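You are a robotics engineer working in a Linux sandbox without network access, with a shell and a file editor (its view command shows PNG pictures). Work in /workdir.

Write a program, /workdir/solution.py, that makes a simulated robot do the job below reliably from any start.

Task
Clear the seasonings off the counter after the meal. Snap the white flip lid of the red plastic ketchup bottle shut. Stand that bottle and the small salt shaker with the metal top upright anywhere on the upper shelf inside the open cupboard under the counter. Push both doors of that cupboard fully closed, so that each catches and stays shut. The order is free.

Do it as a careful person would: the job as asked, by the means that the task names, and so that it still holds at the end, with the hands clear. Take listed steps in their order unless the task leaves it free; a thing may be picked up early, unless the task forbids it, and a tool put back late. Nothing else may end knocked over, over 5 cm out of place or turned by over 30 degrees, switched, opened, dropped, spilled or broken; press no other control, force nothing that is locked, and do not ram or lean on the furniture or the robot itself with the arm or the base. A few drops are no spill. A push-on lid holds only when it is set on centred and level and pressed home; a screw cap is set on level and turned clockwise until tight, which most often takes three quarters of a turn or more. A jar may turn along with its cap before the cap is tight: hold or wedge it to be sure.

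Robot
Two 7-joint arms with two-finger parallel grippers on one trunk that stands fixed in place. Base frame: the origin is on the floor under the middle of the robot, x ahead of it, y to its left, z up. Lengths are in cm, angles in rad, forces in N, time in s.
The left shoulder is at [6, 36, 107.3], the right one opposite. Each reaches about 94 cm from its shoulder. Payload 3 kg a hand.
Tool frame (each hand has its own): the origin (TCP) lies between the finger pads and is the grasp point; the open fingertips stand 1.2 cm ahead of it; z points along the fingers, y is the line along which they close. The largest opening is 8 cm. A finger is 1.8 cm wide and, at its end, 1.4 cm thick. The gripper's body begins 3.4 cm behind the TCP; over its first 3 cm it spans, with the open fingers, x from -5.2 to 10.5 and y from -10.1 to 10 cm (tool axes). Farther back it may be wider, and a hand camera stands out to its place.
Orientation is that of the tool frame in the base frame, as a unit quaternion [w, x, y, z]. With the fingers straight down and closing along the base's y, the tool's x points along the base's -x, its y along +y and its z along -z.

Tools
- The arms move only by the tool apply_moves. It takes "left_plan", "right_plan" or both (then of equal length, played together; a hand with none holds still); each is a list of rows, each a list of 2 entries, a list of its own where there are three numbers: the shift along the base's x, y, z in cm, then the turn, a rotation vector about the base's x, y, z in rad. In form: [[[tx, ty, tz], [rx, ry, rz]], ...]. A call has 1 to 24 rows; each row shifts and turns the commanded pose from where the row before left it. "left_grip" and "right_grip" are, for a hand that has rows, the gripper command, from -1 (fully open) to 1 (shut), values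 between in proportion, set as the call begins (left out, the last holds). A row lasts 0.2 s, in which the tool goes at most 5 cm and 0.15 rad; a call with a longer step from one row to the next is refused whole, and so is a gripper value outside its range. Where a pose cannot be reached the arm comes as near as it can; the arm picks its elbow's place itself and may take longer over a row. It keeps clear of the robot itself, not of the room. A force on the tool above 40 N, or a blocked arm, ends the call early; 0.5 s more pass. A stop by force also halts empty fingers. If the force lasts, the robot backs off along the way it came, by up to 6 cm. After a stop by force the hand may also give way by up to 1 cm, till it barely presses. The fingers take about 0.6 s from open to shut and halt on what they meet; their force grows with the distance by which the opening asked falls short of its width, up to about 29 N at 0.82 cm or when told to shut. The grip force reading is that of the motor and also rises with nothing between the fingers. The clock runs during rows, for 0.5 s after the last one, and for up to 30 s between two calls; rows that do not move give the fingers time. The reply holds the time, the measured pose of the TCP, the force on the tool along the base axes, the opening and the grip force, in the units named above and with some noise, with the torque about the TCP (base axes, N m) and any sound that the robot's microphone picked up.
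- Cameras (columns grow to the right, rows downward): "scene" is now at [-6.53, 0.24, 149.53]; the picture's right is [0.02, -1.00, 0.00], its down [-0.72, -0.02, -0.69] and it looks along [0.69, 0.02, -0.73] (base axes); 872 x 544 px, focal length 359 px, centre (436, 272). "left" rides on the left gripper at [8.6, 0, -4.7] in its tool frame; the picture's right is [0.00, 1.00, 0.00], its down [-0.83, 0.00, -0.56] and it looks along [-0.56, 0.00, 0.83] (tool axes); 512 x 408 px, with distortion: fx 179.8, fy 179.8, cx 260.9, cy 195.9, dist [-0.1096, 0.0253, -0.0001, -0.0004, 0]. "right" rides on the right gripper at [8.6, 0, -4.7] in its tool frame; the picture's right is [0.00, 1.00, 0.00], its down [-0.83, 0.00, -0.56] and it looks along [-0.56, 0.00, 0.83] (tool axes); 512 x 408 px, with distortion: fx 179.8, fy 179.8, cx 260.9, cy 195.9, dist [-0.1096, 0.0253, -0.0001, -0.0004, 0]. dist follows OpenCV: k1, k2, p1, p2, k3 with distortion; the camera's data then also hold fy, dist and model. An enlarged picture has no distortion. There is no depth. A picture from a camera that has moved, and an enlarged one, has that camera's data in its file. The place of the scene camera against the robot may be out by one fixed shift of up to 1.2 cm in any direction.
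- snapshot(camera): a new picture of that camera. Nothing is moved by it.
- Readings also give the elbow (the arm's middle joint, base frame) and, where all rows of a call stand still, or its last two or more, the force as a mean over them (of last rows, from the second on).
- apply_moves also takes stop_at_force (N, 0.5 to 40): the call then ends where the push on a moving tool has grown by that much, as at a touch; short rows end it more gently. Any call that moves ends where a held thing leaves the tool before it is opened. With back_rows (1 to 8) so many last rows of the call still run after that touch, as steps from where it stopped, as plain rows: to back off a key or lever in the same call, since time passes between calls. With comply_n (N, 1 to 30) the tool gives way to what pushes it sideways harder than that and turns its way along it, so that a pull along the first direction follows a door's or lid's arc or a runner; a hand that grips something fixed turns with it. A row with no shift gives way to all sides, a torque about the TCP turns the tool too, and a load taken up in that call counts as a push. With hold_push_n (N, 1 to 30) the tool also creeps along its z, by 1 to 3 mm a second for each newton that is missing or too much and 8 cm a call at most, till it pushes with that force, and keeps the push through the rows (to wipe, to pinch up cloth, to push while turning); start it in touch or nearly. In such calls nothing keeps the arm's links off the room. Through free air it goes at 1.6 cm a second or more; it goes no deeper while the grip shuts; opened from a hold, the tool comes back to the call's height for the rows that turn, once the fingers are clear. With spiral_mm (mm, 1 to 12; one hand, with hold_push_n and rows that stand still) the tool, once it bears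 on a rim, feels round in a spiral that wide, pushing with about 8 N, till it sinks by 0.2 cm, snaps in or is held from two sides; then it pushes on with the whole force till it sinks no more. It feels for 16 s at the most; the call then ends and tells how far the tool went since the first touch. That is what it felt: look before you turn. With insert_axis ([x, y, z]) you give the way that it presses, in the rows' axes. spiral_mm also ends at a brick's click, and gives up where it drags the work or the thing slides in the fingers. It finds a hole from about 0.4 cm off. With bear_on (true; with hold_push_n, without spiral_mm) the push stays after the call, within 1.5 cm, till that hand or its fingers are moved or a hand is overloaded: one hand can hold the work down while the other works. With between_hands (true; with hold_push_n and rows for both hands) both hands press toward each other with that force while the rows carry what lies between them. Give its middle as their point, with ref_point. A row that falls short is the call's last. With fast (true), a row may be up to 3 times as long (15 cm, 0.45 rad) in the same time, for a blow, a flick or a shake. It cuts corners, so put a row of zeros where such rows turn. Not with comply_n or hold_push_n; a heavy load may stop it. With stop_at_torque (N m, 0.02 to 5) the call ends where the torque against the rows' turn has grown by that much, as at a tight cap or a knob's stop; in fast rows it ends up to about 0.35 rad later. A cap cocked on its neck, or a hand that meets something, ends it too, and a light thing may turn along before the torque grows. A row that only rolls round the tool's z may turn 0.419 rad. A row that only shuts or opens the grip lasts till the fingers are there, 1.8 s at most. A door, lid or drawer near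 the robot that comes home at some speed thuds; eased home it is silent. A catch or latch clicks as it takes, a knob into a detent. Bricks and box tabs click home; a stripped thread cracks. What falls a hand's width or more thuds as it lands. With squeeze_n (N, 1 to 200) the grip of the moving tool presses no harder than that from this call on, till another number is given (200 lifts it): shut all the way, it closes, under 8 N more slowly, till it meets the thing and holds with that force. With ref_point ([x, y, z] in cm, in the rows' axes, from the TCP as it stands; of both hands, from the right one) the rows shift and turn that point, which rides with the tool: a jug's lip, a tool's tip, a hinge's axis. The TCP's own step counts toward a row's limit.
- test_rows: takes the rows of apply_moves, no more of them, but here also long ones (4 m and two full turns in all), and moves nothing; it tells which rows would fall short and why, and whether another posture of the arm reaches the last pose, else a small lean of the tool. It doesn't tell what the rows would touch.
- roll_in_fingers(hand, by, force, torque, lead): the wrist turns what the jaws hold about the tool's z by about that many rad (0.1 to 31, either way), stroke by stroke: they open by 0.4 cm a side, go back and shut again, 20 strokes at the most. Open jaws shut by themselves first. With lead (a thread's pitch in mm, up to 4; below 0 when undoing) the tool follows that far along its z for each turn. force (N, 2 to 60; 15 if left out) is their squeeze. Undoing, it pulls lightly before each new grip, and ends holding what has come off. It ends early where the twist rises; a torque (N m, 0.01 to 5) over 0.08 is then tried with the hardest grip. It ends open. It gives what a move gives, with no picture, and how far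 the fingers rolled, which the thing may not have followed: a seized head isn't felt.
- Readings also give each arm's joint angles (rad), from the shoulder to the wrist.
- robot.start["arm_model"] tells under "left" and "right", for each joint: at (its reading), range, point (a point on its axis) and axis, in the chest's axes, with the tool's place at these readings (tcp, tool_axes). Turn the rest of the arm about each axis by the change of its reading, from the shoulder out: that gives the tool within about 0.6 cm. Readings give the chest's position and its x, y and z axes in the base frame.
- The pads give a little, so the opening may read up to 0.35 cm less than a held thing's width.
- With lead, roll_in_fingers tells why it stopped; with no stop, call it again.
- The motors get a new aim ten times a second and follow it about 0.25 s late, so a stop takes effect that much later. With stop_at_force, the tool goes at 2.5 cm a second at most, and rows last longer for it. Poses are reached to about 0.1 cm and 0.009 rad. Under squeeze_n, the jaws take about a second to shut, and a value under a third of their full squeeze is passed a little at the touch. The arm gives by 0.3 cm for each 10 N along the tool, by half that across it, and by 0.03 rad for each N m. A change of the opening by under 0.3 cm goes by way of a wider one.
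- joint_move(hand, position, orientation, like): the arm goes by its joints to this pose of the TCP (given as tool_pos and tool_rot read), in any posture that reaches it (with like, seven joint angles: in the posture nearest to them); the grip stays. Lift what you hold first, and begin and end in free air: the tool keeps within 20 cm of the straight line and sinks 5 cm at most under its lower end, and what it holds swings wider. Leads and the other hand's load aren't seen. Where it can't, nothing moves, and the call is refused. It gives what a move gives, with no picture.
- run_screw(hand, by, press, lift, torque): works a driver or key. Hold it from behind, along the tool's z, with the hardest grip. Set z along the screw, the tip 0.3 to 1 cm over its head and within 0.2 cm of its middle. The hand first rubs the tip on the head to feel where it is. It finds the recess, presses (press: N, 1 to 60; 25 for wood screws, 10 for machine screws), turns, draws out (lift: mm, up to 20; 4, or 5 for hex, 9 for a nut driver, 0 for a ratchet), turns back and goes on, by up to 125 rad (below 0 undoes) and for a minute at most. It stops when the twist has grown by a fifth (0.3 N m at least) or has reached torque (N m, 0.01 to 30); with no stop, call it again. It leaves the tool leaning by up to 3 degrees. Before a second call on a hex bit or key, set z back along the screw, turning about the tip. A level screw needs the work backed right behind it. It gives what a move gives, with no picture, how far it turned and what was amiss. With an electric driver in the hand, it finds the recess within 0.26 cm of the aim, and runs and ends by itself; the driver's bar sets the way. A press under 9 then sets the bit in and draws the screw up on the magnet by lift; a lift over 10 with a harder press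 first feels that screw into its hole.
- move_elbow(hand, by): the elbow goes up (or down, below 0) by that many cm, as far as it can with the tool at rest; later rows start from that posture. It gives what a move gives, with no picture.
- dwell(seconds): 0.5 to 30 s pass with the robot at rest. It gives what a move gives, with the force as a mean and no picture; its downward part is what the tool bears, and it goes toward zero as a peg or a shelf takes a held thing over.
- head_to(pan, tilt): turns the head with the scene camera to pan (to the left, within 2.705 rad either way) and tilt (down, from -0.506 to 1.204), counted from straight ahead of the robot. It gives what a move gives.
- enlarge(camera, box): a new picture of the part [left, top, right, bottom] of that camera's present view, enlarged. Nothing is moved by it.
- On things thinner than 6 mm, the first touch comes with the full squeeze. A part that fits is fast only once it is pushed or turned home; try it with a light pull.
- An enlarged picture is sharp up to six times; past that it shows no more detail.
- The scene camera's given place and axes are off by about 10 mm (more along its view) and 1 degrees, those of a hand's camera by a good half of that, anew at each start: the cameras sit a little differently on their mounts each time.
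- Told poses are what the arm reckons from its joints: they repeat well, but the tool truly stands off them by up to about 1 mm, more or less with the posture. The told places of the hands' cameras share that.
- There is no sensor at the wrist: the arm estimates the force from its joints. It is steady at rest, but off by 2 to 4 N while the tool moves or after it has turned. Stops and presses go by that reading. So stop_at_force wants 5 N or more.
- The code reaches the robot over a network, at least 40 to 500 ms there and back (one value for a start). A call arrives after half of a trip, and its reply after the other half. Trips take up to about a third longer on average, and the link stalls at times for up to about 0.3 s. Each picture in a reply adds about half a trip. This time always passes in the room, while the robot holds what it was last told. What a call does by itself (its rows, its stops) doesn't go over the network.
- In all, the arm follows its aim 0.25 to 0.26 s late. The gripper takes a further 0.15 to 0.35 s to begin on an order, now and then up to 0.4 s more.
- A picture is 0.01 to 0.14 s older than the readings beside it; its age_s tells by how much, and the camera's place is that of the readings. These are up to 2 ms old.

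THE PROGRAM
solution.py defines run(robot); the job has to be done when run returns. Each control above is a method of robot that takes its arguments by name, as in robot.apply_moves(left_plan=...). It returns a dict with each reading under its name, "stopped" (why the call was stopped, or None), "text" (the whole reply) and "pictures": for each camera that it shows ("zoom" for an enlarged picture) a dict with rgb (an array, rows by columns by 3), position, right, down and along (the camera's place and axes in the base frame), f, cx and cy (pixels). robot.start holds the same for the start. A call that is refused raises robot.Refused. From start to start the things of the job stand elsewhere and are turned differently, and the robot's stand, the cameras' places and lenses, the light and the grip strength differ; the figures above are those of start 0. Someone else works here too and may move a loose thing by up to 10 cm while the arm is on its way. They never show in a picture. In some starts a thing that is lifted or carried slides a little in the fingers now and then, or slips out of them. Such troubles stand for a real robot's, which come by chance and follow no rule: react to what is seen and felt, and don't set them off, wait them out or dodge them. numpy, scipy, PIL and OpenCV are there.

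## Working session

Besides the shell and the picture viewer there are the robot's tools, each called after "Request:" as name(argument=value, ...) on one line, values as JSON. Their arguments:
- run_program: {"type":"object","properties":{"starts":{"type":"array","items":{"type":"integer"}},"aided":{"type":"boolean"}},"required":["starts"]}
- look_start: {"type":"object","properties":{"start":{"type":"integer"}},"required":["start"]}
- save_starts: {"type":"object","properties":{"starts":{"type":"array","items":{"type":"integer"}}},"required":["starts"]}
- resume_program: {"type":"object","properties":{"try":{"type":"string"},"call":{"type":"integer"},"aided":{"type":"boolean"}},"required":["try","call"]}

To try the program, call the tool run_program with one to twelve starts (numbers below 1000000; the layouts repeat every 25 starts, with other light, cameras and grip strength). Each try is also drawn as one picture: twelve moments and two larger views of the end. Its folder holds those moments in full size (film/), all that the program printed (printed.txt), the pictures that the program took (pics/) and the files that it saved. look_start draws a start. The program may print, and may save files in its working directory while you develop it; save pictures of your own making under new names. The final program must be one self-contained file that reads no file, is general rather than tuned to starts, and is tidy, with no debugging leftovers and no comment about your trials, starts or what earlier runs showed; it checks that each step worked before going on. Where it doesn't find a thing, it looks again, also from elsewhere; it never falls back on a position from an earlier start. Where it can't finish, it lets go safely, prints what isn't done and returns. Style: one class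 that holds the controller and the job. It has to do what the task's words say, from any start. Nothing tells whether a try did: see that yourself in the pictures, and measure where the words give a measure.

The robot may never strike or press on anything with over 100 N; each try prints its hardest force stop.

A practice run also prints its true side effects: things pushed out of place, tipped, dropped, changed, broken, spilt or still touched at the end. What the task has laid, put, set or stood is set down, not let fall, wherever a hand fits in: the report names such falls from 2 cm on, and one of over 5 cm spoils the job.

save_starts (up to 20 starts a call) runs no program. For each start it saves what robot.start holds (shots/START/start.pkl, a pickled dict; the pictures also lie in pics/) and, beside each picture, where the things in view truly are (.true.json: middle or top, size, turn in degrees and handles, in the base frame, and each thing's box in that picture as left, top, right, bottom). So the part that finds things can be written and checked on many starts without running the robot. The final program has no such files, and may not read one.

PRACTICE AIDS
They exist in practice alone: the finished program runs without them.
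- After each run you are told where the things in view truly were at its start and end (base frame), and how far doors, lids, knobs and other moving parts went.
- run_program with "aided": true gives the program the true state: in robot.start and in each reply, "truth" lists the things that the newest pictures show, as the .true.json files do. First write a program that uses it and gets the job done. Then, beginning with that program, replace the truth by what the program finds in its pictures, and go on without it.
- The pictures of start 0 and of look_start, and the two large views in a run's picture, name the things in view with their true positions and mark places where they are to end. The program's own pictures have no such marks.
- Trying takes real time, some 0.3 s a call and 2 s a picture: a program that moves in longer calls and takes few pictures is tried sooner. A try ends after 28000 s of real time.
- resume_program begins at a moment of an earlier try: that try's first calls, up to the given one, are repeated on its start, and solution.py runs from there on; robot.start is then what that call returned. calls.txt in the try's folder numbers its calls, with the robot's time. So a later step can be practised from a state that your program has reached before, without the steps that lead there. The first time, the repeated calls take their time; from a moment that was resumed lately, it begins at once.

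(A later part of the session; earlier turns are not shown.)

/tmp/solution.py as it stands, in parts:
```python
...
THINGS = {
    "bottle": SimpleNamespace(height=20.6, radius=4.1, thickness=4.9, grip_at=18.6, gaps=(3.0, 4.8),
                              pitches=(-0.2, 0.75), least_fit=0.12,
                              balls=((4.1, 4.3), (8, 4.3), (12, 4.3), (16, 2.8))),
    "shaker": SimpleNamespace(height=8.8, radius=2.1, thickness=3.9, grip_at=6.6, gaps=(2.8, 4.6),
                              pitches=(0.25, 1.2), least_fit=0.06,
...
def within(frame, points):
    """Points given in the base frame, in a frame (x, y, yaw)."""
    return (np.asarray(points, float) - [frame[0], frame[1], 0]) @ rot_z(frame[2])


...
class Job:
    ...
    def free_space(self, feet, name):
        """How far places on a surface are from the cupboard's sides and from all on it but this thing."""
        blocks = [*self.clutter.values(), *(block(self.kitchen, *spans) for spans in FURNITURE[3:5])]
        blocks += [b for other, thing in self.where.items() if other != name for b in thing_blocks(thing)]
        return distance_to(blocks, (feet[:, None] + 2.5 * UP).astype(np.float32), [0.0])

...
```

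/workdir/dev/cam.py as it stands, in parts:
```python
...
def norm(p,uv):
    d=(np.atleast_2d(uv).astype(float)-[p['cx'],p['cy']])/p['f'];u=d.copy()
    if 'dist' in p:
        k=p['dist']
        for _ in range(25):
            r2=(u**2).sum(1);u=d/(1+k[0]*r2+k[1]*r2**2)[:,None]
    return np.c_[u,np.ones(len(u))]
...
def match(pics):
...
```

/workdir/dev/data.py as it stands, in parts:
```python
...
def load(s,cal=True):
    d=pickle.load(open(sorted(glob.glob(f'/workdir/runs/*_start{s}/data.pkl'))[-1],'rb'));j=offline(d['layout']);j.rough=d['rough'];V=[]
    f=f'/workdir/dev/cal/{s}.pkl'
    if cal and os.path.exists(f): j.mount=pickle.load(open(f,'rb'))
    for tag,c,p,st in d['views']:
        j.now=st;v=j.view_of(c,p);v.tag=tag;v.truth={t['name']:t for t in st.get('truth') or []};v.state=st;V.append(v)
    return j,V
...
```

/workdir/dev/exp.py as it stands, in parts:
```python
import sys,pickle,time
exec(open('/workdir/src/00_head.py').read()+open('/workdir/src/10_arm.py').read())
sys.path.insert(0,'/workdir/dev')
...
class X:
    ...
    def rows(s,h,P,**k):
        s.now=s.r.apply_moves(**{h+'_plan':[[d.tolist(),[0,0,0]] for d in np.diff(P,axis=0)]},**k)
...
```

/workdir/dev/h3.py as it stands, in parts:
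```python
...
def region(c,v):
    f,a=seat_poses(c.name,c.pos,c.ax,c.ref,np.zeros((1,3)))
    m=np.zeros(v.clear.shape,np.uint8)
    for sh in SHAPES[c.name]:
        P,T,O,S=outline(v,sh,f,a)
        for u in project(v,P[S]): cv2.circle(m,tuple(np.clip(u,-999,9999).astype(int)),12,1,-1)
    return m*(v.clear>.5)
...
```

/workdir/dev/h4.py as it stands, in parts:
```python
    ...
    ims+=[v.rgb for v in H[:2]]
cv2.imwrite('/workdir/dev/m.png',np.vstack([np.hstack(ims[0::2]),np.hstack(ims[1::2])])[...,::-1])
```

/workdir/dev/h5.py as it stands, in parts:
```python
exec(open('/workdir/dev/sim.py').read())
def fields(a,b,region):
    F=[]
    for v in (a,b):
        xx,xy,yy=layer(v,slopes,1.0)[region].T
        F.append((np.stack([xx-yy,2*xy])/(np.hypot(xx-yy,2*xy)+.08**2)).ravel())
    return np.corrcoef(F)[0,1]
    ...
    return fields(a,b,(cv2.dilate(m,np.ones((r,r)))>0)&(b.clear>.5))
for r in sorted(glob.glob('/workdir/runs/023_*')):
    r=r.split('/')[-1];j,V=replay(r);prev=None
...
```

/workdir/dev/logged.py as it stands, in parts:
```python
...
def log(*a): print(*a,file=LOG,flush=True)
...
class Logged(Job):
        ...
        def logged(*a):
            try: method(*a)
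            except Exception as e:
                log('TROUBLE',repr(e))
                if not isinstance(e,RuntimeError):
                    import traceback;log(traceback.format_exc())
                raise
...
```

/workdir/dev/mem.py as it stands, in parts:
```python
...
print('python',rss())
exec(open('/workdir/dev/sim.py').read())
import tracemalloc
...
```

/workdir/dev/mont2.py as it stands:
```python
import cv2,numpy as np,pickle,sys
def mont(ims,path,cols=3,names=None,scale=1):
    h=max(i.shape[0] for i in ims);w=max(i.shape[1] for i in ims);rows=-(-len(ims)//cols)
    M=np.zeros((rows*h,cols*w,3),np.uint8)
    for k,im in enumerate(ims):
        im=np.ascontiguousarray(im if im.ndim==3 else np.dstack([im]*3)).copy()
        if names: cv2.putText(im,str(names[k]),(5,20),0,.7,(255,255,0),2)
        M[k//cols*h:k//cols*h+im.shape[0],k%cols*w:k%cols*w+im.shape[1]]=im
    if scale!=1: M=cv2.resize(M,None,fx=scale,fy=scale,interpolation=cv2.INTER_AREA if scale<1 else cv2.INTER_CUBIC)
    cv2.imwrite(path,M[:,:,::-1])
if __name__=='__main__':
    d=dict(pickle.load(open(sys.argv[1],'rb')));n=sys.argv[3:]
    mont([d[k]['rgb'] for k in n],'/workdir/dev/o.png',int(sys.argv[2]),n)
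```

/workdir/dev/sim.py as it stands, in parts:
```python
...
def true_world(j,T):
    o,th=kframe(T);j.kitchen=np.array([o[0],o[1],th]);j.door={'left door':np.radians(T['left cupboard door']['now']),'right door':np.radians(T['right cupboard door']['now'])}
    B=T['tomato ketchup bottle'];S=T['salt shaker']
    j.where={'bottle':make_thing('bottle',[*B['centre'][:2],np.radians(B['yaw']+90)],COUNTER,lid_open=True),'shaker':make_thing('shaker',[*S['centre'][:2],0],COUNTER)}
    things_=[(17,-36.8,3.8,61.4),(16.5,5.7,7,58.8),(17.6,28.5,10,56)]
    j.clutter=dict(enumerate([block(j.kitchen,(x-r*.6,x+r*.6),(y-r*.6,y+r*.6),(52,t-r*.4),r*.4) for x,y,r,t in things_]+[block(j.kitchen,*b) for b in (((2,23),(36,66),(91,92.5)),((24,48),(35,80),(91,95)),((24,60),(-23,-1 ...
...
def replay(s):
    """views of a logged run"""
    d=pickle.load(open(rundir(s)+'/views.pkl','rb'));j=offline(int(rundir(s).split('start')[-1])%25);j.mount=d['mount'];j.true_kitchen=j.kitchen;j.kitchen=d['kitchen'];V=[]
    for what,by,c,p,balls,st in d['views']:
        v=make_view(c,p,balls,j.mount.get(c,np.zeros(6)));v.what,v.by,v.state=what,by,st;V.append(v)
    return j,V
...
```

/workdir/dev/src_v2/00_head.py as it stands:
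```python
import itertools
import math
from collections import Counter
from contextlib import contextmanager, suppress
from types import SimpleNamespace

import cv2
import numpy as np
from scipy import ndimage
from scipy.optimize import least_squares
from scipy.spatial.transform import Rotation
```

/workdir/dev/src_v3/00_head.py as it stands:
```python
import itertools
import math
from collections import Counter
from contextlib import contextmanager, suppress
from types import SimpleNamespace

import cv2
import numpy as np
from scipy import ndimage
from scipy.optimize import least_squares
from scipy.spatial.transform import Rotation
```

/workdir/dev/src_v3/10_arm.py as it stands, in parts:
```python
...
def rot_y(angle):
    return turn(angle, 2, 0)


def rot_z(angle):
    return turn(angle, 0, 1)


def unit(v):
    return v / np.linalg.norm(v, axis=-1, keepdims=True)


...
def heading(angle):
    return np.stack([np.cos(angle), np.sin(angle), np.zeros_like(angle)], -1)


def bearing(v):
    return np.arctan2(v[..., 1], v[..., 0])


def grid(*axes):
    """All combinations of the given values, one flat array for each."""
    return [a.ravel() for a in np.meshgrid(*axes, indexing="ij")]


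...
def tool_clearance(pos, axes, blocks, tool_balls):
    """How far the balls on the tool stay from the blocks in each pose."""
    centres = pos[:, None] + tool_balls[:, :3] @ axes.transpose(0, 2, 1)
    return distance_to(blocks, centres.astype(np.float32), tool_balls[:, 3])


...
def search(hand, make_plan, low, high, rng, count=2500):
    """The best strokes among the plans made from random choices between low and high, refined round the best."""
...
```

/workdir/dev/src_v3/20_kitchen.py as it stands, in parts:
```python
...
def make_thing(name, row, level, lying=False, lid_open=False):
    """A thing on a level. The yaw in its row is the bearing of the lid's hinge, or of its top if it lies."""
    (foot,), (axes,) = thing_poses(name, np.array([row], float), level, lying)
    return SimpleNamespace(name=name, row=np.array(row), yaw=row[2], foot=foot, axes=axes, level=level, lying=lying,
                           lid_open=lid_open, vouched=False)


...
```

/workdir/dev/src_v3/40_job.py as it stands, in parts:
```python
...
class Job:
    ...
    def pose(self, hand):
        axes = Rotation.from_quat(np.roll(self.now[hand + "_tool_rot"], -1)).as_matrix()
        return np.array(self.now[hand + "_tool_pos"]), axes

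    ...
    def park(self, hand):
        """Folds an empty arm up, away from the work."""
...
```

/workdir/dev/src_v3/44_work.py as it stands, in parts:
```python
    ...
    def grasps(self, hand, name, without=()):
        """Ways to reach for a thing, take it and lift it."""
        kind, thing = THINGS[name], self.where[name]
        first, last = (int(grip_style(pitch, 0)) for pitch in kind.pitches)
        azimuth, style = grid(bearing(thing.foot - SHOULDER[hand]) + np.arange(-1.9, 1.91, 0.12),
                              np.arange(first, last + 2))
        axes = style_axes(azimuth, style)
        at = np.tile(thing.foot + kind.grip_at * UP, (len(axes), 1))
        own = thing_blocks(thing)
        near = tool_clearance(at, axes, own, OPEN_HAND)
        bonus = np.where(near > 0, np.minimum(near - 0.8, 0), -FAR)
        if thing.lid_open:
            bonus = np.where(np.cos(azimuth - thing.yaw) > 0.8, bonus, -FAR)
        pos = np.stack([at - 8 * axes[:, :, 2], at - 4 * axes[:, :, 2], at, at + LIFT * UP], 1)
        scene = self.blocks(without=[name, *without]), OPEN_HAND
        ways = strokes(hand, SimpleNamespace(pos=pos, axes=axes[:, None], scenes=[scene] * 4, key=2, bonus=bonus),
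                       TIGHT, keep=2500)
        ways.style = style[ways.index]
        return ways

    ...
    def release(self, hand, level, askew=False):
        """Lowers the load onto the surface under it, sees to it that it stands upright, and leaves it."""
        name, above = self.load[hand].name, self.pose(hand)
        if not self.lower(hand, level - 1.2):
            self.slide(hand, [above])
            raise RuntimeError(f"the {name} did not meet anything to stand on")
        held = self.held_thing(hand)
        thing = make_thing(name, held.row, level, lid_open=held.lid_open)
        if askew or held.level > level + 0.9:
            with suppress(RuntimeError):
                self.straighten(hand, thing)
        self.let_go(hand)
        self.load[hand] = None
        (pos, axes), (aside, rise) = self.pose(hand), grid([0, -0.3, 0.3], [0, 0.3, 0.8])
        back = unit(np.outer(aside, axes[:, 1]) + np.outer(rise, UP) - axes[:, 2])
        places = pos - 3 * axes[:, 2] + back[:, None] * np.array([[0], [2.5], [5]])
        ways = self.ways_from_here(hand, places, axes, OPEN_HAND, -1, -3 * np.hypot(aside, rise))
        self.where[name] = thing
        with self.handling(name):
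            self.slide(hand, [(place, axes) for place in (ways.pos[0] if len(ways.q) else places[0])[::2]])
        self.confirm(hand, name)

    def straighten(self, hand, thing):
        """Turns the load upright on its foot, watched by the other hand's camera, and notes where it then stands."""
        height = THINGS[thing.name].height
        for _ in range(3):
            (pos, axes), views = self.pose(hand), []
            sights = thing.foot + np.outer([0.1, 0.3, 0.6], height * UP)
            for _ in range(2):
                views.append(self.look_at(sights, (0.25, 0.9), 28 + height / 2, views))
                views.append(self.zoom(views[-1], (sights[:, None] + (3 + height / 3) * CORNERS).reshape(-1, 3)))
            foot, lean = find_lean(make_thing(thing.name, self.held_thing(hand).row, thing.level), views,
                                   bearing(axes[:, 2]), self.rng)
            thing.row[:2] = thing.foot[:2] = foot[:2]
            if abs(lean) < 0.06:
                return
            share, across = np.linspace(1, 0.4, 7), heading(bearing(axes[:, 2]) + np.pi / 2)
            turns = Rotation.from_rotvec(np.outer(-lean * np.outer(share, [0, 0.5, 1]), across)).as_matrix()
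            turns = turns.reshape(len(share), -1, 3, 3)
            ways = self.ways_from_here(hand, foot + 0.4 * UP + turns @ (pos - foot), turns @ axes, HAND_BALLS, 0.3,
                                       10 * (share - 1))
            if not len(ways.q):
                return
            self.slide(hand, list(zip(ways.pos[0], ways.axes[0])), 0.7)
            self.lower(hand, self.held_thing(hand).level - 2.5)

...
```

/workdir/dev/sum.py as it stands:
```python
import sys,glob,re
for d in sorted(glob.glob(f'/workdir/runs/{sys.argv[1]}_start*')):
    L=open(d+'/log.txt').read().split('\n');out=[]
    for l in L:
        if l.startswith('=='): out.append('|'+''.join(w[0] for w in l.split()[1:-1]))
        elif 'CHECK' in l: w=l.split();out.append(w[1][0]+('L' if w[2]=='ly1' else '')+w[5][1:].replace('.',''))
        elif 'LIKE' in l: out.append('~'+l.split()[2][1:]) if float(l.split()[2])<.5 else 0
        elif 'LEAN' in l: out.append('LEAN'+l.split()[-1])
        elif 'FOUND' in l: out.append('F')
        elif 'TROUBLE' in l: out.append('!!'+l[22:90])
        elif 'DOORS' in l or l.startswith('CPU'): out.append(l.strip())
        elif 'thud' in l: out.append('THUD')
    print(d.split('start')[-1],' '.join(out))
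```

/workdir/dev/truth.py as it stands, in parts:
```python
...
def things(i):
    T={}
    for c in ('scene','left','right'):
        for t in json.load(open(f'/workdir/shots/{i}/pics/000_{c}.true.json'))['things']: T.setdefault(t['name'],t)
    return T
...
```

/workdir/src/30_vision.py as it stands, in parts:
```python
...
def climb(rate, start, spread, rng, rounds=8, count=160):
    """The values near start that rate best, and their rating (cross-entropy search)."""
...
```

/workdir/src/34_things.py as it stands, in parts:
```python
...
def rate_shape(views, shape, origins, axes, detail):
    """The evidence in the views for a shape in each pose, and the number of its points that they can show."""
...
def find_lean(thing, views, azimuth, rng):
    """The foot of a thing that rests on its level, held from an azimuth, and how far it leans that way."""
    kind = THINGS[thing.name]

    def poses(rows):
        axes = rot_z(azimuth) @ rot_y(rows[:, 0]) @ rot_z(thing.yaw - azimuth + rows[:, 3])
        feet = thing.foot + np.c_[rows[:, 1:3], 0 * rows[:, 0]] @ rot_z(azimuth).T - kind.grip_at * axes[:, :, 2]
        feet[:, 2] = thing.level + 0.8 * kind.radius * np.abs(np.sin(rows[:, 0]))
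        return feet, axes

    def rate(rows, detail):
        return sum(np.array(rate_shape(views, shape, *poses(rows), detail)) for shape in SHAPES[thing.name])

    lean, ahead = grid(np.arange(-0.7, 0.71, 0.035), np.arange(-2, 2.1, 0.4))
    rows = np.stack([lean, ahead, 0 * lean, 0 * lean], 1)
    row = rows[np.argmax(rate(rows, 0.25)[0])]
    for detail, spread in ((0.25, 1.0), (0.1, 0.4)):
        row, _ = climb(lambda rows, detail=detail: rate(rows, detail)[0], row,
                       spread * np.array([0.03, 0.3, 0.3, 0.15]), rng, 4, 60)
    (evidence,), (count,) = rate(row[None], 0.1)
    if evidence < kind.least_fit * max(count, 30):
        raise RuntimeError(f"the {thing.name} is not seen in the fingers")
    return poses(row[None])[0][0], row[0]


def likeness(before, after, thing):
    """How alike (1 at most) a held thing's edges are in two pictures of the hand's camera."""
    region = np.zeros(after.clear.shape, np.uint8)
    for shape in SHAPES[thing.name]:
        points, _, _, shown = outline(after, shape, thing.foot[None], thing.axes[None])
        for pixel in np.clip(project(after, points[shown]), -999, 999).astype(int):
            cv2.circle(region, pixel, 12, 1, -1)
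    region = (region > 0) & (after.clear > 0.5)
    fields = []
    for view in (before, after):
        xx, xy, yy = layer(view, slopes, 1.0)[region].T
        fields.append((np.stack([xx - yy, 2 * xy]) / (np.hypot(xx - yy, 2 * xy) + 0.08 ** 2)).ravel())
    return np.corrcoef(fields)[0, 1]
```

```bash
cd /workdir && awk '/LEAN bottle.*-5.4/{f=NR} {L[NR]=$0} END{for(i=f-26;i<f+14;i++) if (L[i]!~/PIC/) print L[i]}' runs/028_start227/log.txt | sed 's/ s\[.*//; s/stopped in row/row/; s/(right hand): the force on the tool changed by as mu//' | cut -c1-130; cat > dev/v1.py <<'EOF'
exec(open('/workdir/dev/sim.py').read())
j,V=replay('028_start227')
I=[i for i,v in enumerate(V) if v.by=='straighten'][-4:];print(I)
for i in I:
    v=V[i];T={t['name']:t for t in v.state['truth']};j.now=v.state;print(v.pos,j.pose('right')[0],j.pose('right')[1][:,2],{k:T['tomato ketchup bottle'][k] for k in('centre','tilt','yaw')})
mont([V[i].rgb for i in I],'/workdir/dev/m.png',4,scale=.6)
EOF
python dev/v1.py
```

```text
 326.3 joint r p[35.96, 9.35, 102.54] gap 3.92 F[3.2, -0.5, 0.1]   | b[36.7, 9.4, 93.7] tilt 6
 327.9 joint r p[23.97, 1.0, 96.0] gap 3.92 F[2.9, 0.4, 1.0]   | b[24.4, 1.2, 87.1] tilt 4
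 329.4 joint r p[24.24, -12.38, 85.7] gap 3.92 F[2.2, 1.4, -0.2]   | b[25.5, -11.6, 76.8] tilt 11
 330.9 joint r p[30.33, -26.54, 84.23] gap 3.92 F[2.2, 3.7, -1.6]   | b[30.6, -26.6, 75.1] tilt 3
 332.9 joint r p[36.64, -31.53, 75.46] gap 3.92 F[1.9, 3.7, -1.2]   | b[37.1, -31.4, 65.9] tilt 4
 334.7 joint r p[46.61, -34.28, 74.11] gap 3.92 F[0.8, 5.1, -2.4]   | b[46.7, -34.4, 64.4] tilt 1
 336.2 joint r p[54.91, -31.98, 74.3] gap 3.92 F[1.7, 4.1, -1.7]   | b[55.3, -32.0, 64.1] tilt 2
 337.8 joint r p[60.96, -28.43, 74.42] gap 3.92 F[0.6, 6.1, -2.3]   | b[61.1, -28.5, 64.2] tilt 1
 342.7 apply r p[70.67, -30.95, 72.83] gap 3.92 F[0.8, 2.0, -1.8]   | b[70.8, -31.1, 62.6] tilt 1
 344.9 apply r p[70.73, -30.97, 72.3] gap 3.92 F[-1.3, -0.5, -0.5]  row 5 c | b[70.9, -31.1, 62.1] tilt 1
 349.4 joint l p[52.4, 47.94, 124.07] gap 7.99 F[-4.5, -0.2, 1.3]   | b[70.8, -31.1, 62.1] tilt 1
 351.4 joint l p[53.23, 27.48, 105.35] gap 7.99 F[-0.7, 0.5, 2.0]   | b[70.8, -31.1, 62.1] tilt 1
 353.6 joint l p[33.47, -0.32, 94.54] gap 7.99 F[1.9, -0.5, 1.6]   | b[70.8, -31.1, 62.1] tilt 1
 355.6 joint l p[39.75, -14.23, 74.03] gap 7.99 F[0.9, -0.8, 1.2]   | b[70.8, -31.1, 62.1] tilt 1
 361.6 joint l p[37.57, -15.08, 75.2] gap 7.99 F[2.8, 1.7, 1.4]   | b[70.8, -31.1, 62.1] tilt 1
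 363.8 joint l p[35.49, -15.61, 76.38] gap 7.99 F[4.0, -0.4, 0.3]   | b[70.8, -31.1, 62.1] tilt 1
 365.8 joint l p[34.92, -15.69, 76.2] gap 7.99 F[2.5, 1.7, 3.1]   | b[70.8, -31.1, 62.1] tilt 1
 367.8 joint l p[34.39, -15.5, 76.34] gap 7.99 F[0.2, -0.3, 1.5]   | b[70.8, -31.1, 62.1] tilt 1
 368.9 joint l p[34.73, -15.59, 75.83] gap 7.99 F[-0.1, 1.7, 1.6]   | b[70.8, -31.1, 62.1] tilt 1
 370.1 joint l p[34.66, -15.06, 75.43] gap 7.99 F[-0.4, -0.2, 3.3]   | b[70.8, -31.1, 62.1] tilt 1
 372.1 joint l p[34.36, -12.86, 75.15] gap 7.99 F[-1.1, 0.0, 4.2]   | b[70.8, -31.1, 62.1] tilt 1
 373.8 joint l p[34.55, -11.0, 75.89] gap 7.99 F[-2.5, -0.7, 3.2]   | b[70.8, -31.1, 62.1] tilt 1
   LEAN bottle [ 70.95 -31.    52.61] -5.4
 377.2 apply r p[72.54, -31.44, 72.63] gap 3.92 F[-2.4, -0.7, -3.9]   | b[71.8, -31.4, 62.4] tilt 6
 378.6 apply r p[72.58, -31.42, 72.5] gap 3.92 F[2.2, -0.1, 0.8]  row 3 c | b[71.8, -31.4, 62.3] tilt 6
 383.7 joint l p[33.46, -7.97, 82.81] gap 7.99 F[-1.0, -1.2, 3.0]   | b[71.7, -31.4, 62.3] tilt 6
 389.8 joint l p[33.75, -13.92, 79.32] gap 7.99 F[-3.9, 1.7, 3.5]   | b[71.7, -31.4, 62.3] tilt 6
 391.8 joint l p[37.67, -27.22, 79.03] gap 7.99 F[-1.9, 0.6, 2.5]   | b[71.7, -31.4, 62.3] tilt 6
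   LEAN bottle [ 71.08 -31.25  52.43] 2.3
 394.8 apply r p[72.5, -31.42, 72.47] gap 4.81 F[2.3, 0.7, 0.4]   | b[70.9, -30.9, 62.1] tilt 2
 396.2 apply r p[72.49, -31.42, 72.47] gap 7.99 F[3.2, 0.5, -0.1]   | b[70.9, -30.9, 62.1] tilt 2
 398.3 apply r p[66.12, -29.75, 73.1] gap 7.99 F[3.1, -0.4, -0.2]   | b[70.7, -31.0, 62.0] tilt 0
[47, 49, 51, 53]
[37.18 -5.21 75.43] [ 70.7  -30.95  72.3 ] [ 0.97 -0.24  0.  ] {'centre': [70.8, -31.1, 62.1], 'tilt': 1, 'yaw': -58.0}
[26.   -9.57 71.97] [ 70.71 -30.94  72.3 ] [ 0.97 -0.24  0.  ] {'centre': [70.8, -31.1, 62.1], 'tilt': 1, 'yaw': -58.0}
[24.58 -4.76 81.65] [ 72.52 -31.43  72.47] [ 0.97 -0.24 -0.09] {'centre': [71.7, -31.4, 62.3], 'tilt': 6, 'yaw': -58.0}
[ 28.95 -31.17  78.67] [ 72.51 -31.42  72.47] [ 0.97 -0.24 -0.09] {'centre': [71.7, -31.4, 62.3], 'tilt': 6, 'yaw': -58.0}
```

View /workdir/dev/m.png

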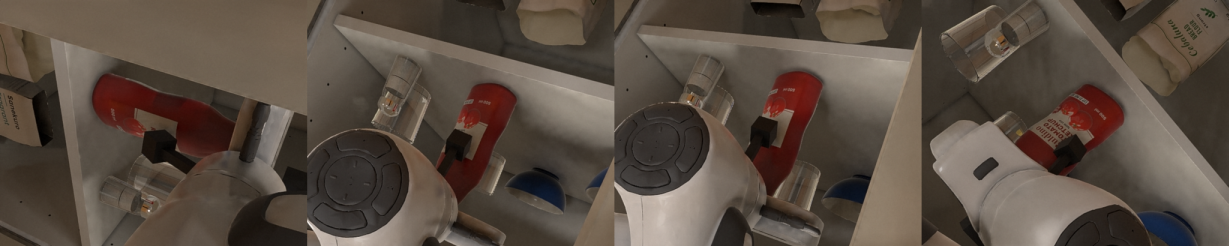

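```bash
cd /workdir && sed -i "s#glob.glob('/workdir/runs/023_\*')#[d for d in glob.glob('/workdir/runs/028_*') if '225' not in d]#; s#^            print(r\[-3:\].*#            L=likeness(prev,v,th)\n            if not L>.42 or np.linalg.norm(rel-prel)>.5: print(r[-3:],name[0],'up' if ax[2,0]>0 else 'dn','pitch %.2f'%np.arcsin(-ax[2,2]),'moved %.1f'%np.linalg.norm(rel-prel),'%.2f'%L,'depth %.0f'%within(j.kitchen,pos)[0]);ims.append(np.vstack([prev.rgb,v.rgb])) if not L>.32 else 0#; s#^def fields#ims=[]\ndef fields#" dev/h5.py && echo "mont(ims,'/workdir/dev/m.png',9,scale=.36)" >> dev/h5.py && python dev/h5.py 2>/dev/null
```

```text
227 s up pitch 0.53 moved 2.0 0.25 depth 12
227 s up pitch 0.54 moved 0.2 0.37 depth 5
227 b dn pitch -0.00 moved 1.8 0.31 depth 21
230 s up pitch 0.54 moved 0.1 0.39 depth -1
230 b dn pitch -0.06 moved 0.2 0.30 depth -8
231 s up pitch 0.60 moved 0.1 0.42 depth 5
233 b dn pitch -0.12 moved 0.1 0.27 depth 1
234 s up pitch 0.54 moved 0.0 0.39 depth 8
235 s up pitch 0.54 moved 0.1 0.33 depth -6
236 b up pitch 0.06 moved 0.1 0.03 depth 10
236 b up pitch 0.06 moved 0.3 0.26 depth 1
236 b up pitch 0.05 moved 0.1 0.04 depth -8
236 s up pitch 0.60 moved 0.3 0.03 depth 2
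236 s up pitch 0.59 moved 0.1 0.40 depth -1
```

View /workdir/dev/m.png

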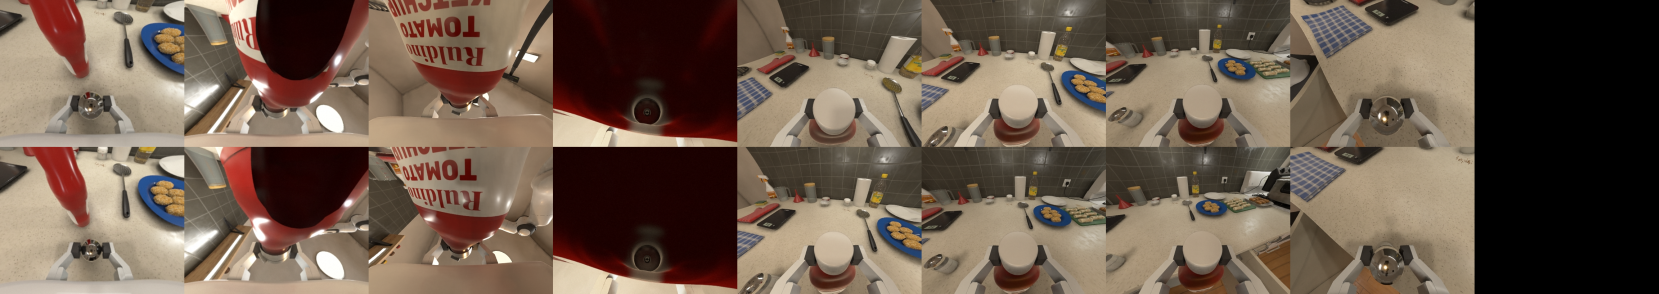

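```bash
cd /workdir && cat > dev/l1.py <<'EOF'
exec(open('/workdir/dev/sim.py').read())
for r in sorted(glob.glob('/workdir/runs/023_*'))+['028_start227']:
    j,V=replay(r.split('/')[-1]);I=[i for i,v in enumerate(V) if v.by=='straighten']
    for a,b in zip(I[::2],I[1::2]):
        W=[V[a-1],V[a],V[b-1],V[b]];j.now=V[b].state;h=OTHER[V[b].camera];pos,ax=j.pose(h)
        name='bottle' if j.gap(h)>3.7 else 'shaker';t={t['name']:t for t in j.now['truth']}.get({'bottle':'tomato ketchup bottle','shaker':'salt shaker'}[name])
        if not t: continue
        az=bearing(ax[:,2]);true=t['tilt']*np.sign((pos-t['centre'])@heading(az));level=COUNTER if pos[2]>91 else SHELF
        th=make_thing(name,[*pos[:2],np.radians(t['yaw']+90)],level);kind=THINGS[name]
        def poses(rows):
            axes=rot_z(az)@rot_y(rows[:,0])@rot_z(th.yaw-az+rows[:,3])
            feet=th.foot+np.c_[rows[:,1:3],0*rows[:,0]]@rot_z(az).T-kind.grip_at*axes[:,:,2];feet[:,2]=level+.8*kind.radius*np.abs(np.sin(rows[:,0]));return feet,axes
        def rate(rows,d): return sum(np.array(rate_shape(W,s,*poses(rows),d)) for s in SHAPES[name])[0]
        out=[]
        for sp in (.3,1):
            ahead=np.linspace(-2,2,11)*sp;l,x=grid(np.arange(-.7,.71,.035),ahead);rows=np.stack([l,x,0*l,0*l],1)
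            pull=8 if sp<1 else 0
            f=lambda rows,d:rate(rows,d)-pull*(rows[:,1:3]**2).sum(1)
            row=rows[np.argmax(f(rows,.25))]
            for d,s in((.25,1),(.1,.4)): row,e=climb(lambda rows:f(rows,d),row,s*np.array([.03,.3,.3,.15]),j.rng,4,60)
            r0=np.zeros(4)
            for d,s in((.25,1),(.1,.4)): r0,e0=climb(lambda rows:f(rows,d),r0,s*np.array([0,.3,.3,.15]),j.rng,4,60)
            out.append('%5.1f off %5.2f ev %3.0f up %3.0f'%(np.degrees(row[0]),row[1],e,e0))
        print(r[-3:],name[0],int(level),'true %4.0f'%true,'side',np.abs([unit(v.pos-pos)@ax[:,1] for v in W[::2]]),'| pulled',out[0],'| free',out[1])
EOF
python dev/l1.py
```

```text
211 s 91 true   -1 side [0.17 0.61] | pulled  -1.0 off  0.25 ev  30 up  29 | free   7.8 off  1.29 ev  21 up  30
211 s 91 true   -8 side [0.37 0.75] | pulled  -8.5 off  0.77 ev  20 up   6 | free  -4.3 off  1.00 ev  24 up  20
211 s 91 true   -4 side [0.95 0.39] | pulled  -9.1 off  0.56 ev  13 up  13 | free  -1.0 off  0.98 ev  23 up  22
211 s 91 true   -0 side [0.47 0.34] | pulled  -0.1 off -0.14 ev  34 up  34 | free  -0.2 off -0.16 ev  34 up  34
211 s 52 true   -1 side [0.48 0.31] | pulled   1.9 off -0.03 ev  33 up  31 | free   1.8 off -0.02 ev  33 up  32
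211 b 91 true    0 side [0.3  0.78] | pulled   0.6 off -0.16 ev 100 up  99 | free   0.6 off -0.18 ev 100 up 100
211 b 52 true    0 side [0.68 0.11] | pulled   2.2 off -0.37 ev  92 up  88 | free  -1.7 off -1.35 ev  97 up  95
216 s 91 true   -0 side [0.71 0.51] | pulled  -2.1 off  0.29 ev  29 up  30 | free   1.1 off  0.49 ev  32 up  31
216 s 52 true    1 side [0.75 0.38] | pulled   3.3 off -0.37 ev  18 up  15 | free   1.6 off -0.01 ev  19 up  18
216 b 91 true   -6 side [0.83 0.8 ] | pulled  -4.9 off -0.06 ev  64 up  45 | free  -5.8 off -0.30 ev  65 up  49
216 b 91 true   -1 side [0.83 0.37] | pulled   0.7 off -0.22 ev  33 up  33 | free   0.2 off -0.36 ev  34 up  34
220 s 91 true    0 side [0.81 0.89] | pulled   0.0 off -0.20 ev  16 up  16 | free  -3.7 off -0.22 ev  13 up  17
221 s 91 true    1 side [0.59 0.94] | pulled   1.0 off -0.41 ev  29 up  28 | free   1.3 off -0.41 ev  31 up  30
227 s 91 true   -0 side [0.92 0.8 ] | pulled  -2.6 off  0.25 ev  26 up  22 | free  -2.3 off  0.29 ev  27 up  24
227 b 91 true   -0 side [0.88 0.16] | pulled  -0.2 off -0.10 ev 104 up 103 | free  -0.3 off -0.11 ev 104 up 103
227 b 52 true   -1 side [0.4 0.2] | pulled  -0.8 off  0.05 ev  88 up  88 | free  -2.8 off -0.62 ev  89 up  88
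227 b 52 true    6 side [0.25 0.24] | pulled   5.2 off -0.01 ev  78 up  68 | free   1.7 off -0.86 ev  77 up  76
```

```bash
cd /workdir && cat > dev/ed.py <<'EOF'
def sub(p,*pairs):
    p='/workdir/src/'+p;s=open(p).read()
    for a,b in pairs:
        assert s.count(a)==1,(p,s.count(a),a);s=s.replace(a,b)
    open(p,'w').write(s)
EOF
python - <<'EOF'
exec(open('/workdir/dev/ed.py').read())
sub('34_things.py',
('''    lean, ahead = grid(np.arange(-0.7, 0.71, 0.035), np.arange(-2, 2.1, 0.4))
    rows = np.stack([lean, ahead, 0 * lean, 0 * lean], 1)
    row = rows[np.argmax(rate(rows, 0.25)[0])]
    for detail, spread in ((0.25, 1.0), (0.1, 0.4)):
        row, _ = climb(lambda rows, detail=detail: rate(rows, detail)[0], row,
                       spread * np.array([0.03, 0.3, 0.3, 0.15]), rng, 4, 60)
''','''    def merit(rows, detail):
        return rate(rows, detail)[0] - 8 * (rows[:, 1:3] ** 2).sum(1)

    lean, ahead = grid(np.arange(-0.7, 0.71, 0.035), np.linspace(-1.2, 1.2, 9))
    rows = np.stack([lean, ahead, 0 * lean, 0 * lean], 1)
    row = rows[np.argmax(merit(rows, 0.25))]
    for detail, spread in ((0.25, 1.0), (0.1, 0.4)):
        row, _ = climb(partial(merit, detail=detail), row, spread * np.array([0.03, 0.3, 0.3, 0.15]), rng, 4, 60)
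'''),
("    return np.corrcoef(fields)[0, 1]\n","    return np.corrcoef(fields)[0, 1] if region.sum() > 500 else 0.0\n"))
sub('00_head.py',("from types import","from functools import partial\nfrom types import"))
sub('44_work.py',
("            if abs(lean) < 0.06:","            if abs(lean) < 0.08:"),
('''                self.straighten(hand, thing)
''','''                self.straighten(hand, thing)
            with suppress(RuntimeError):
                self.park(OTHER[hand])
'''),
('''        bonus = np.where(near > 0, np.minimum(near - 0.8, 0), -FAR)
''','''        lens = tool_clearance(at, axes, own, np.array([[*CAMERA_AT, 0]]))
        bonus = np.where(near > 0, np.minimum(near - 0.8, 0) + np.minimum(lens - 1.2, 0) / 3, -FAR)
'''))
EOF
cat > dev/moved.py <<'EOF'
import glob,re,numpy as np
for d in sorted(glob.glob('/workdir/runs/02[1238]_*'))+sorted(glob.glob('/workdir/runs/01[89]_*'))+sorted(glob.glob('/workdir/runs/020_*')):
    try: L=open(d+'/log.txt').read().split('\n')
    except: continue
    last={}
    for l in L:
        m=re.match(r' *([\d.]+) \w+ \w p(\[.*?\])',l)
        if not m: continue
        p=np.array(eval(m[2]))
        for n,c in re.findall(r' ([bs])(\[.*?\]) tilt',l):
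            c=np.array(eval(c))
            if n in last and np.linalg.norm(c-last[n][0])>1.5 and np.linalg.norm(p-c)>12 and abs(c[2]-last[n][0][2])<.3: print(d[-12:],m[1],n,last[n][0],c,'tool',p)
            last[n]=(c,)
EOF
python dev/moved.py | head; ls runs | awk -F_ '{print $1}' | uniq -c | tail -12 | tr '\n' ' '
```

```text
      1 017      12 018       1 019       1 020       6 021       8 022       4 023       1 024       2 025       1 026       1 027      12 028 
```

```bash
cd /workdir && cat > dev/moved2.py <<'EOF'
import glob,re,sys,numpy as np
sys.path.insert(0,'/workdir/dev');from truth import things
n=0
for d in sorted(glob.glob('/workdir/runs/*')):
    if d.split('/')[-1][:3]<sys.argv[1]: continue
    try: L=open(d+'/log.txt').read()
    except: continue
    T=things(int(d.split('start')[-1])%25)
    for k,v in (('bottle','tomato ketchup bottle'),('shaker','salt shaker')):
        m=re.search(r'FOUND '+k+r' \[(.*?)\]',L)
        if m:
            n+=1;e=np.array(m[1].split(),float)-T[v]['centre'][:2]
            if np.linalg.norm(e)>.5: print(d[-12:],k,e)
print(n)
EOF
python dev/moved2.py 018; grep -l "is not seen where" runs/*/log.txt
```

```text
82
runs/018_start204/log.txt
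runs/018_start206/log.txt
runs/018_start208/log.txt
runs/018_start211/log.txt
runs/021_start214/log.txt
runs/022_start211/log.txt
runs/022_start212/log.txt
```

```bash
cd /workdir && for f in $(grep -l "is not seen where" runs/*/log.txt); do echo $f; grep -B3 "is not seen where" $f | grep -E "CHECK|FIND|TROUBLE" | head -3 | cut -c1-110;  grep FOUND $f | cut -c1-60 | tr '\n' ';'; echo; done
```

```text
runs/018_start204/log.txt
   CHECK bottle ly0 z52 fit -0.07 ev -3 d [ 0.05 -0.16 -0.01]
   FIND bottle ly0 n1 fit 0.45 ev 20 at [84.12 17.49 -0.08]
TROUBLE RuntimeError('the bottle is not seen where it should be')
   FOUND bottle [85.71 48.29] yaw 74 91.4 lying False lid Tr;   FOUND shaker [76.69 42.89] yaw -90 91.4 lying False lid F;   FOUND bottle [85.76 48.43] yaw 77 91.4 lying False lid Fa;   FOUND bottle [84.03 17.46] yaw 79 52.3 lying False lid Fa;
runs/018_start206/log.txt
   CHECK bottle ly0 z91 fit 0.00 ev 0 d [0. 0. 0.]
   FIND bottle ly0 n1 fit 0.05 ev 2 at [83.47 16.36  2.89]
TROUBLE RuntimeError('the bottle is not seen where it should be')
   FOUND bottle [83.69  9.06] yaw -152 91.4 lying False lid ;   FOUND shaker [83.7  23.22] yaw -90 91.4 lying False lid F;   FOUND bottle [83.69  9.13] yaw 25 91.4 lying False lid Fa;
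runs/018_start208/log.txt
   CHECK bottle ly0 z91 fit 0.22 ev 9 d [-0.15 -0.12  0.  ]
   FIND bottle ly0 n1 fit 0.23 ev 13 at [82.47 -5.14  2.39]
TROUBLE RuntimeError('the bottle is not seen where it should be')
   FOUND bottle [79.61  2.36] yaw -76 91.4 lying False lid T;   FOUND shaker [ 91.56 -28.85] yaw -90 91.4 lying False lid;   FOUND bottle [79.56  2.37] yaw -73 91.4 lying False lid F;
runs/018_start211/log.txt
   CHECK bottle ly0 z52 fit 0.13 ev 9 d [-0.37  0.23 -0.04]
   FIND bottle ly0 n1 fit 0.31 ev 26 at [83.54 12.04  0.49]
TROUBLE RuntimeError('the bottle is not seen where it should be')
   FOUND bottle [81.16 39.65] yaw 179 91.4 lying False lid T;   FOUND shaker [60.76 26.1 ] yaw -90 91.4 lying False lid F;   FOUND bottle [83.57 12.17] yaw -61 52.3 lying False lid F;
runs/021_start214/log.txt
   CHECK bottle ly0 z91 fit -0.02 ev -2 d [ 0.18 -0.35  0.03]
   FIND bottle ly0 n1 fit 0.19 ev 16 at [77.58  5.77  0.09]
TROUBLE RuntimeError('the bottle is not seen where it should be')
   FOUND bottle [77.74 37.71] yaw 80 91.4 lying False lid Tr;   FOUND shaker [86.04 -1.67] yaw -90 91.4 lying False lid F;   FOUND bottle [80.26  8.09] yaw -125 91.4 lying True lid F;   FOUND bottle [78.15 18.88] yaw -180 91.4 lying False lid ;
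runs/022_start211/log.txt
   CHECK bottle ly0 z52 fit 0.03 ev 3 d [-0.36  0.31 -0.01]
   FIND bottle ly0 n1 fit 0.14 ev 11 at [83.24 13.33  0.39]
TROUBLE RuntimeError('the bottle is not seen where it should be')
   FOUND bottle [81.2  39.67] yaw 179 91.4 lying False lid T;   FOUND shaker [60.69 26.07] yaw -90 91.4 lying False lid F;   FOUND bottle [77.19  8.64] yaw -143 52.3 lying True lid F;
runs/022_start212/log.txt
   CHECK shaker ly0 z52 fit -0.07 ev -5 d [ 0.08 -0.09  0.  ]
TROUBLE RuntimeError('the shaker is not seen where it should be')
   FOUND bottle [92.04 21.95] yaw 1 91.4 lying False lid Tru;   FOUND shaker [79.41 27.39] yaw -90 91.4 lying False lid F;   FOUND shaker [77.43 25.8 ] yaw -90 52.3 lying False lid F;
```

```bash
cd /workdir && cat > dev/t_fault.py <<'EOF'
"""emulated faults in the program's own knowledge"""
exec(open('/workdir/dev/logged.py').read())
_fc=find_cupboard
def find_cupboard(views,rng):
    r=_fc(views,rng);log('   CUPBOARD',len(views),r)
    return None if len(views)<=3*J.blind else r
class T(Logged):
    def shift(s,name,tag):
        if tag in s.done or name not in s.where: return
        s.done.add(tag);t=s.where[name]
        for k in range(99):
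            d=s.r.uniform(1.5,10)*heading(s.r.uniform(0,6.28));f=t.foot+d
            if within(s.kitchen,f)[0]>2 and s.free_space(f[None],name)[0]>6: break
        s.where[name]=make_thing(name,[*f[:2],t.yaw],t.level,lid_open=t.lid_open);log('   SHIFT',name,d)
    def shut_lid(s): s.shift('bottle','lid');Logged.shut_lid(s)
    def stow(s,names):
        for n in names: s.shift(n,n)
        Logged.stow(s,names)
    def follow(s,hand,route):
        if s.load[hand] and s.load[hand].name==s.fail:
            s.fail=None;Logged.follow(s,hand,route[:2] if len(route)>2 else [route[0],(route[0]+route[1])/2]);raise RuntimeError('emulated stop')
        Logged.follow(s,hand,route)
    def open_steps(s): return [x for x in Logged.open_steps(s) if not x[0].startswith('shut the')]
def run(robot):
    global J
    J=T(robot);J.r=np.random.default_rng(int(robot.start['pictures']['scene']['rgb'].sum()));J.done=set();J.blind=int(J.r.integers(1,4));J.fail=list(THINGS)[J.r.integers(2)];log(J.blind,J.fail);J.run()
EOF
echo "exec(open('/workdir/dev/t_fault.py').read())" > solution.py
sed -i "s/        elif 'FOUND'/        elif 'SHIFT' in l: out.append('SHIFT'+l.split()[1][0]+'%.0f'%sum(float(x)**2 for x in l.split('[')[1][:-1].split())**.5)\n        elif 'FOUND'/" dev/sum.py
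```

```text
(no output)
```

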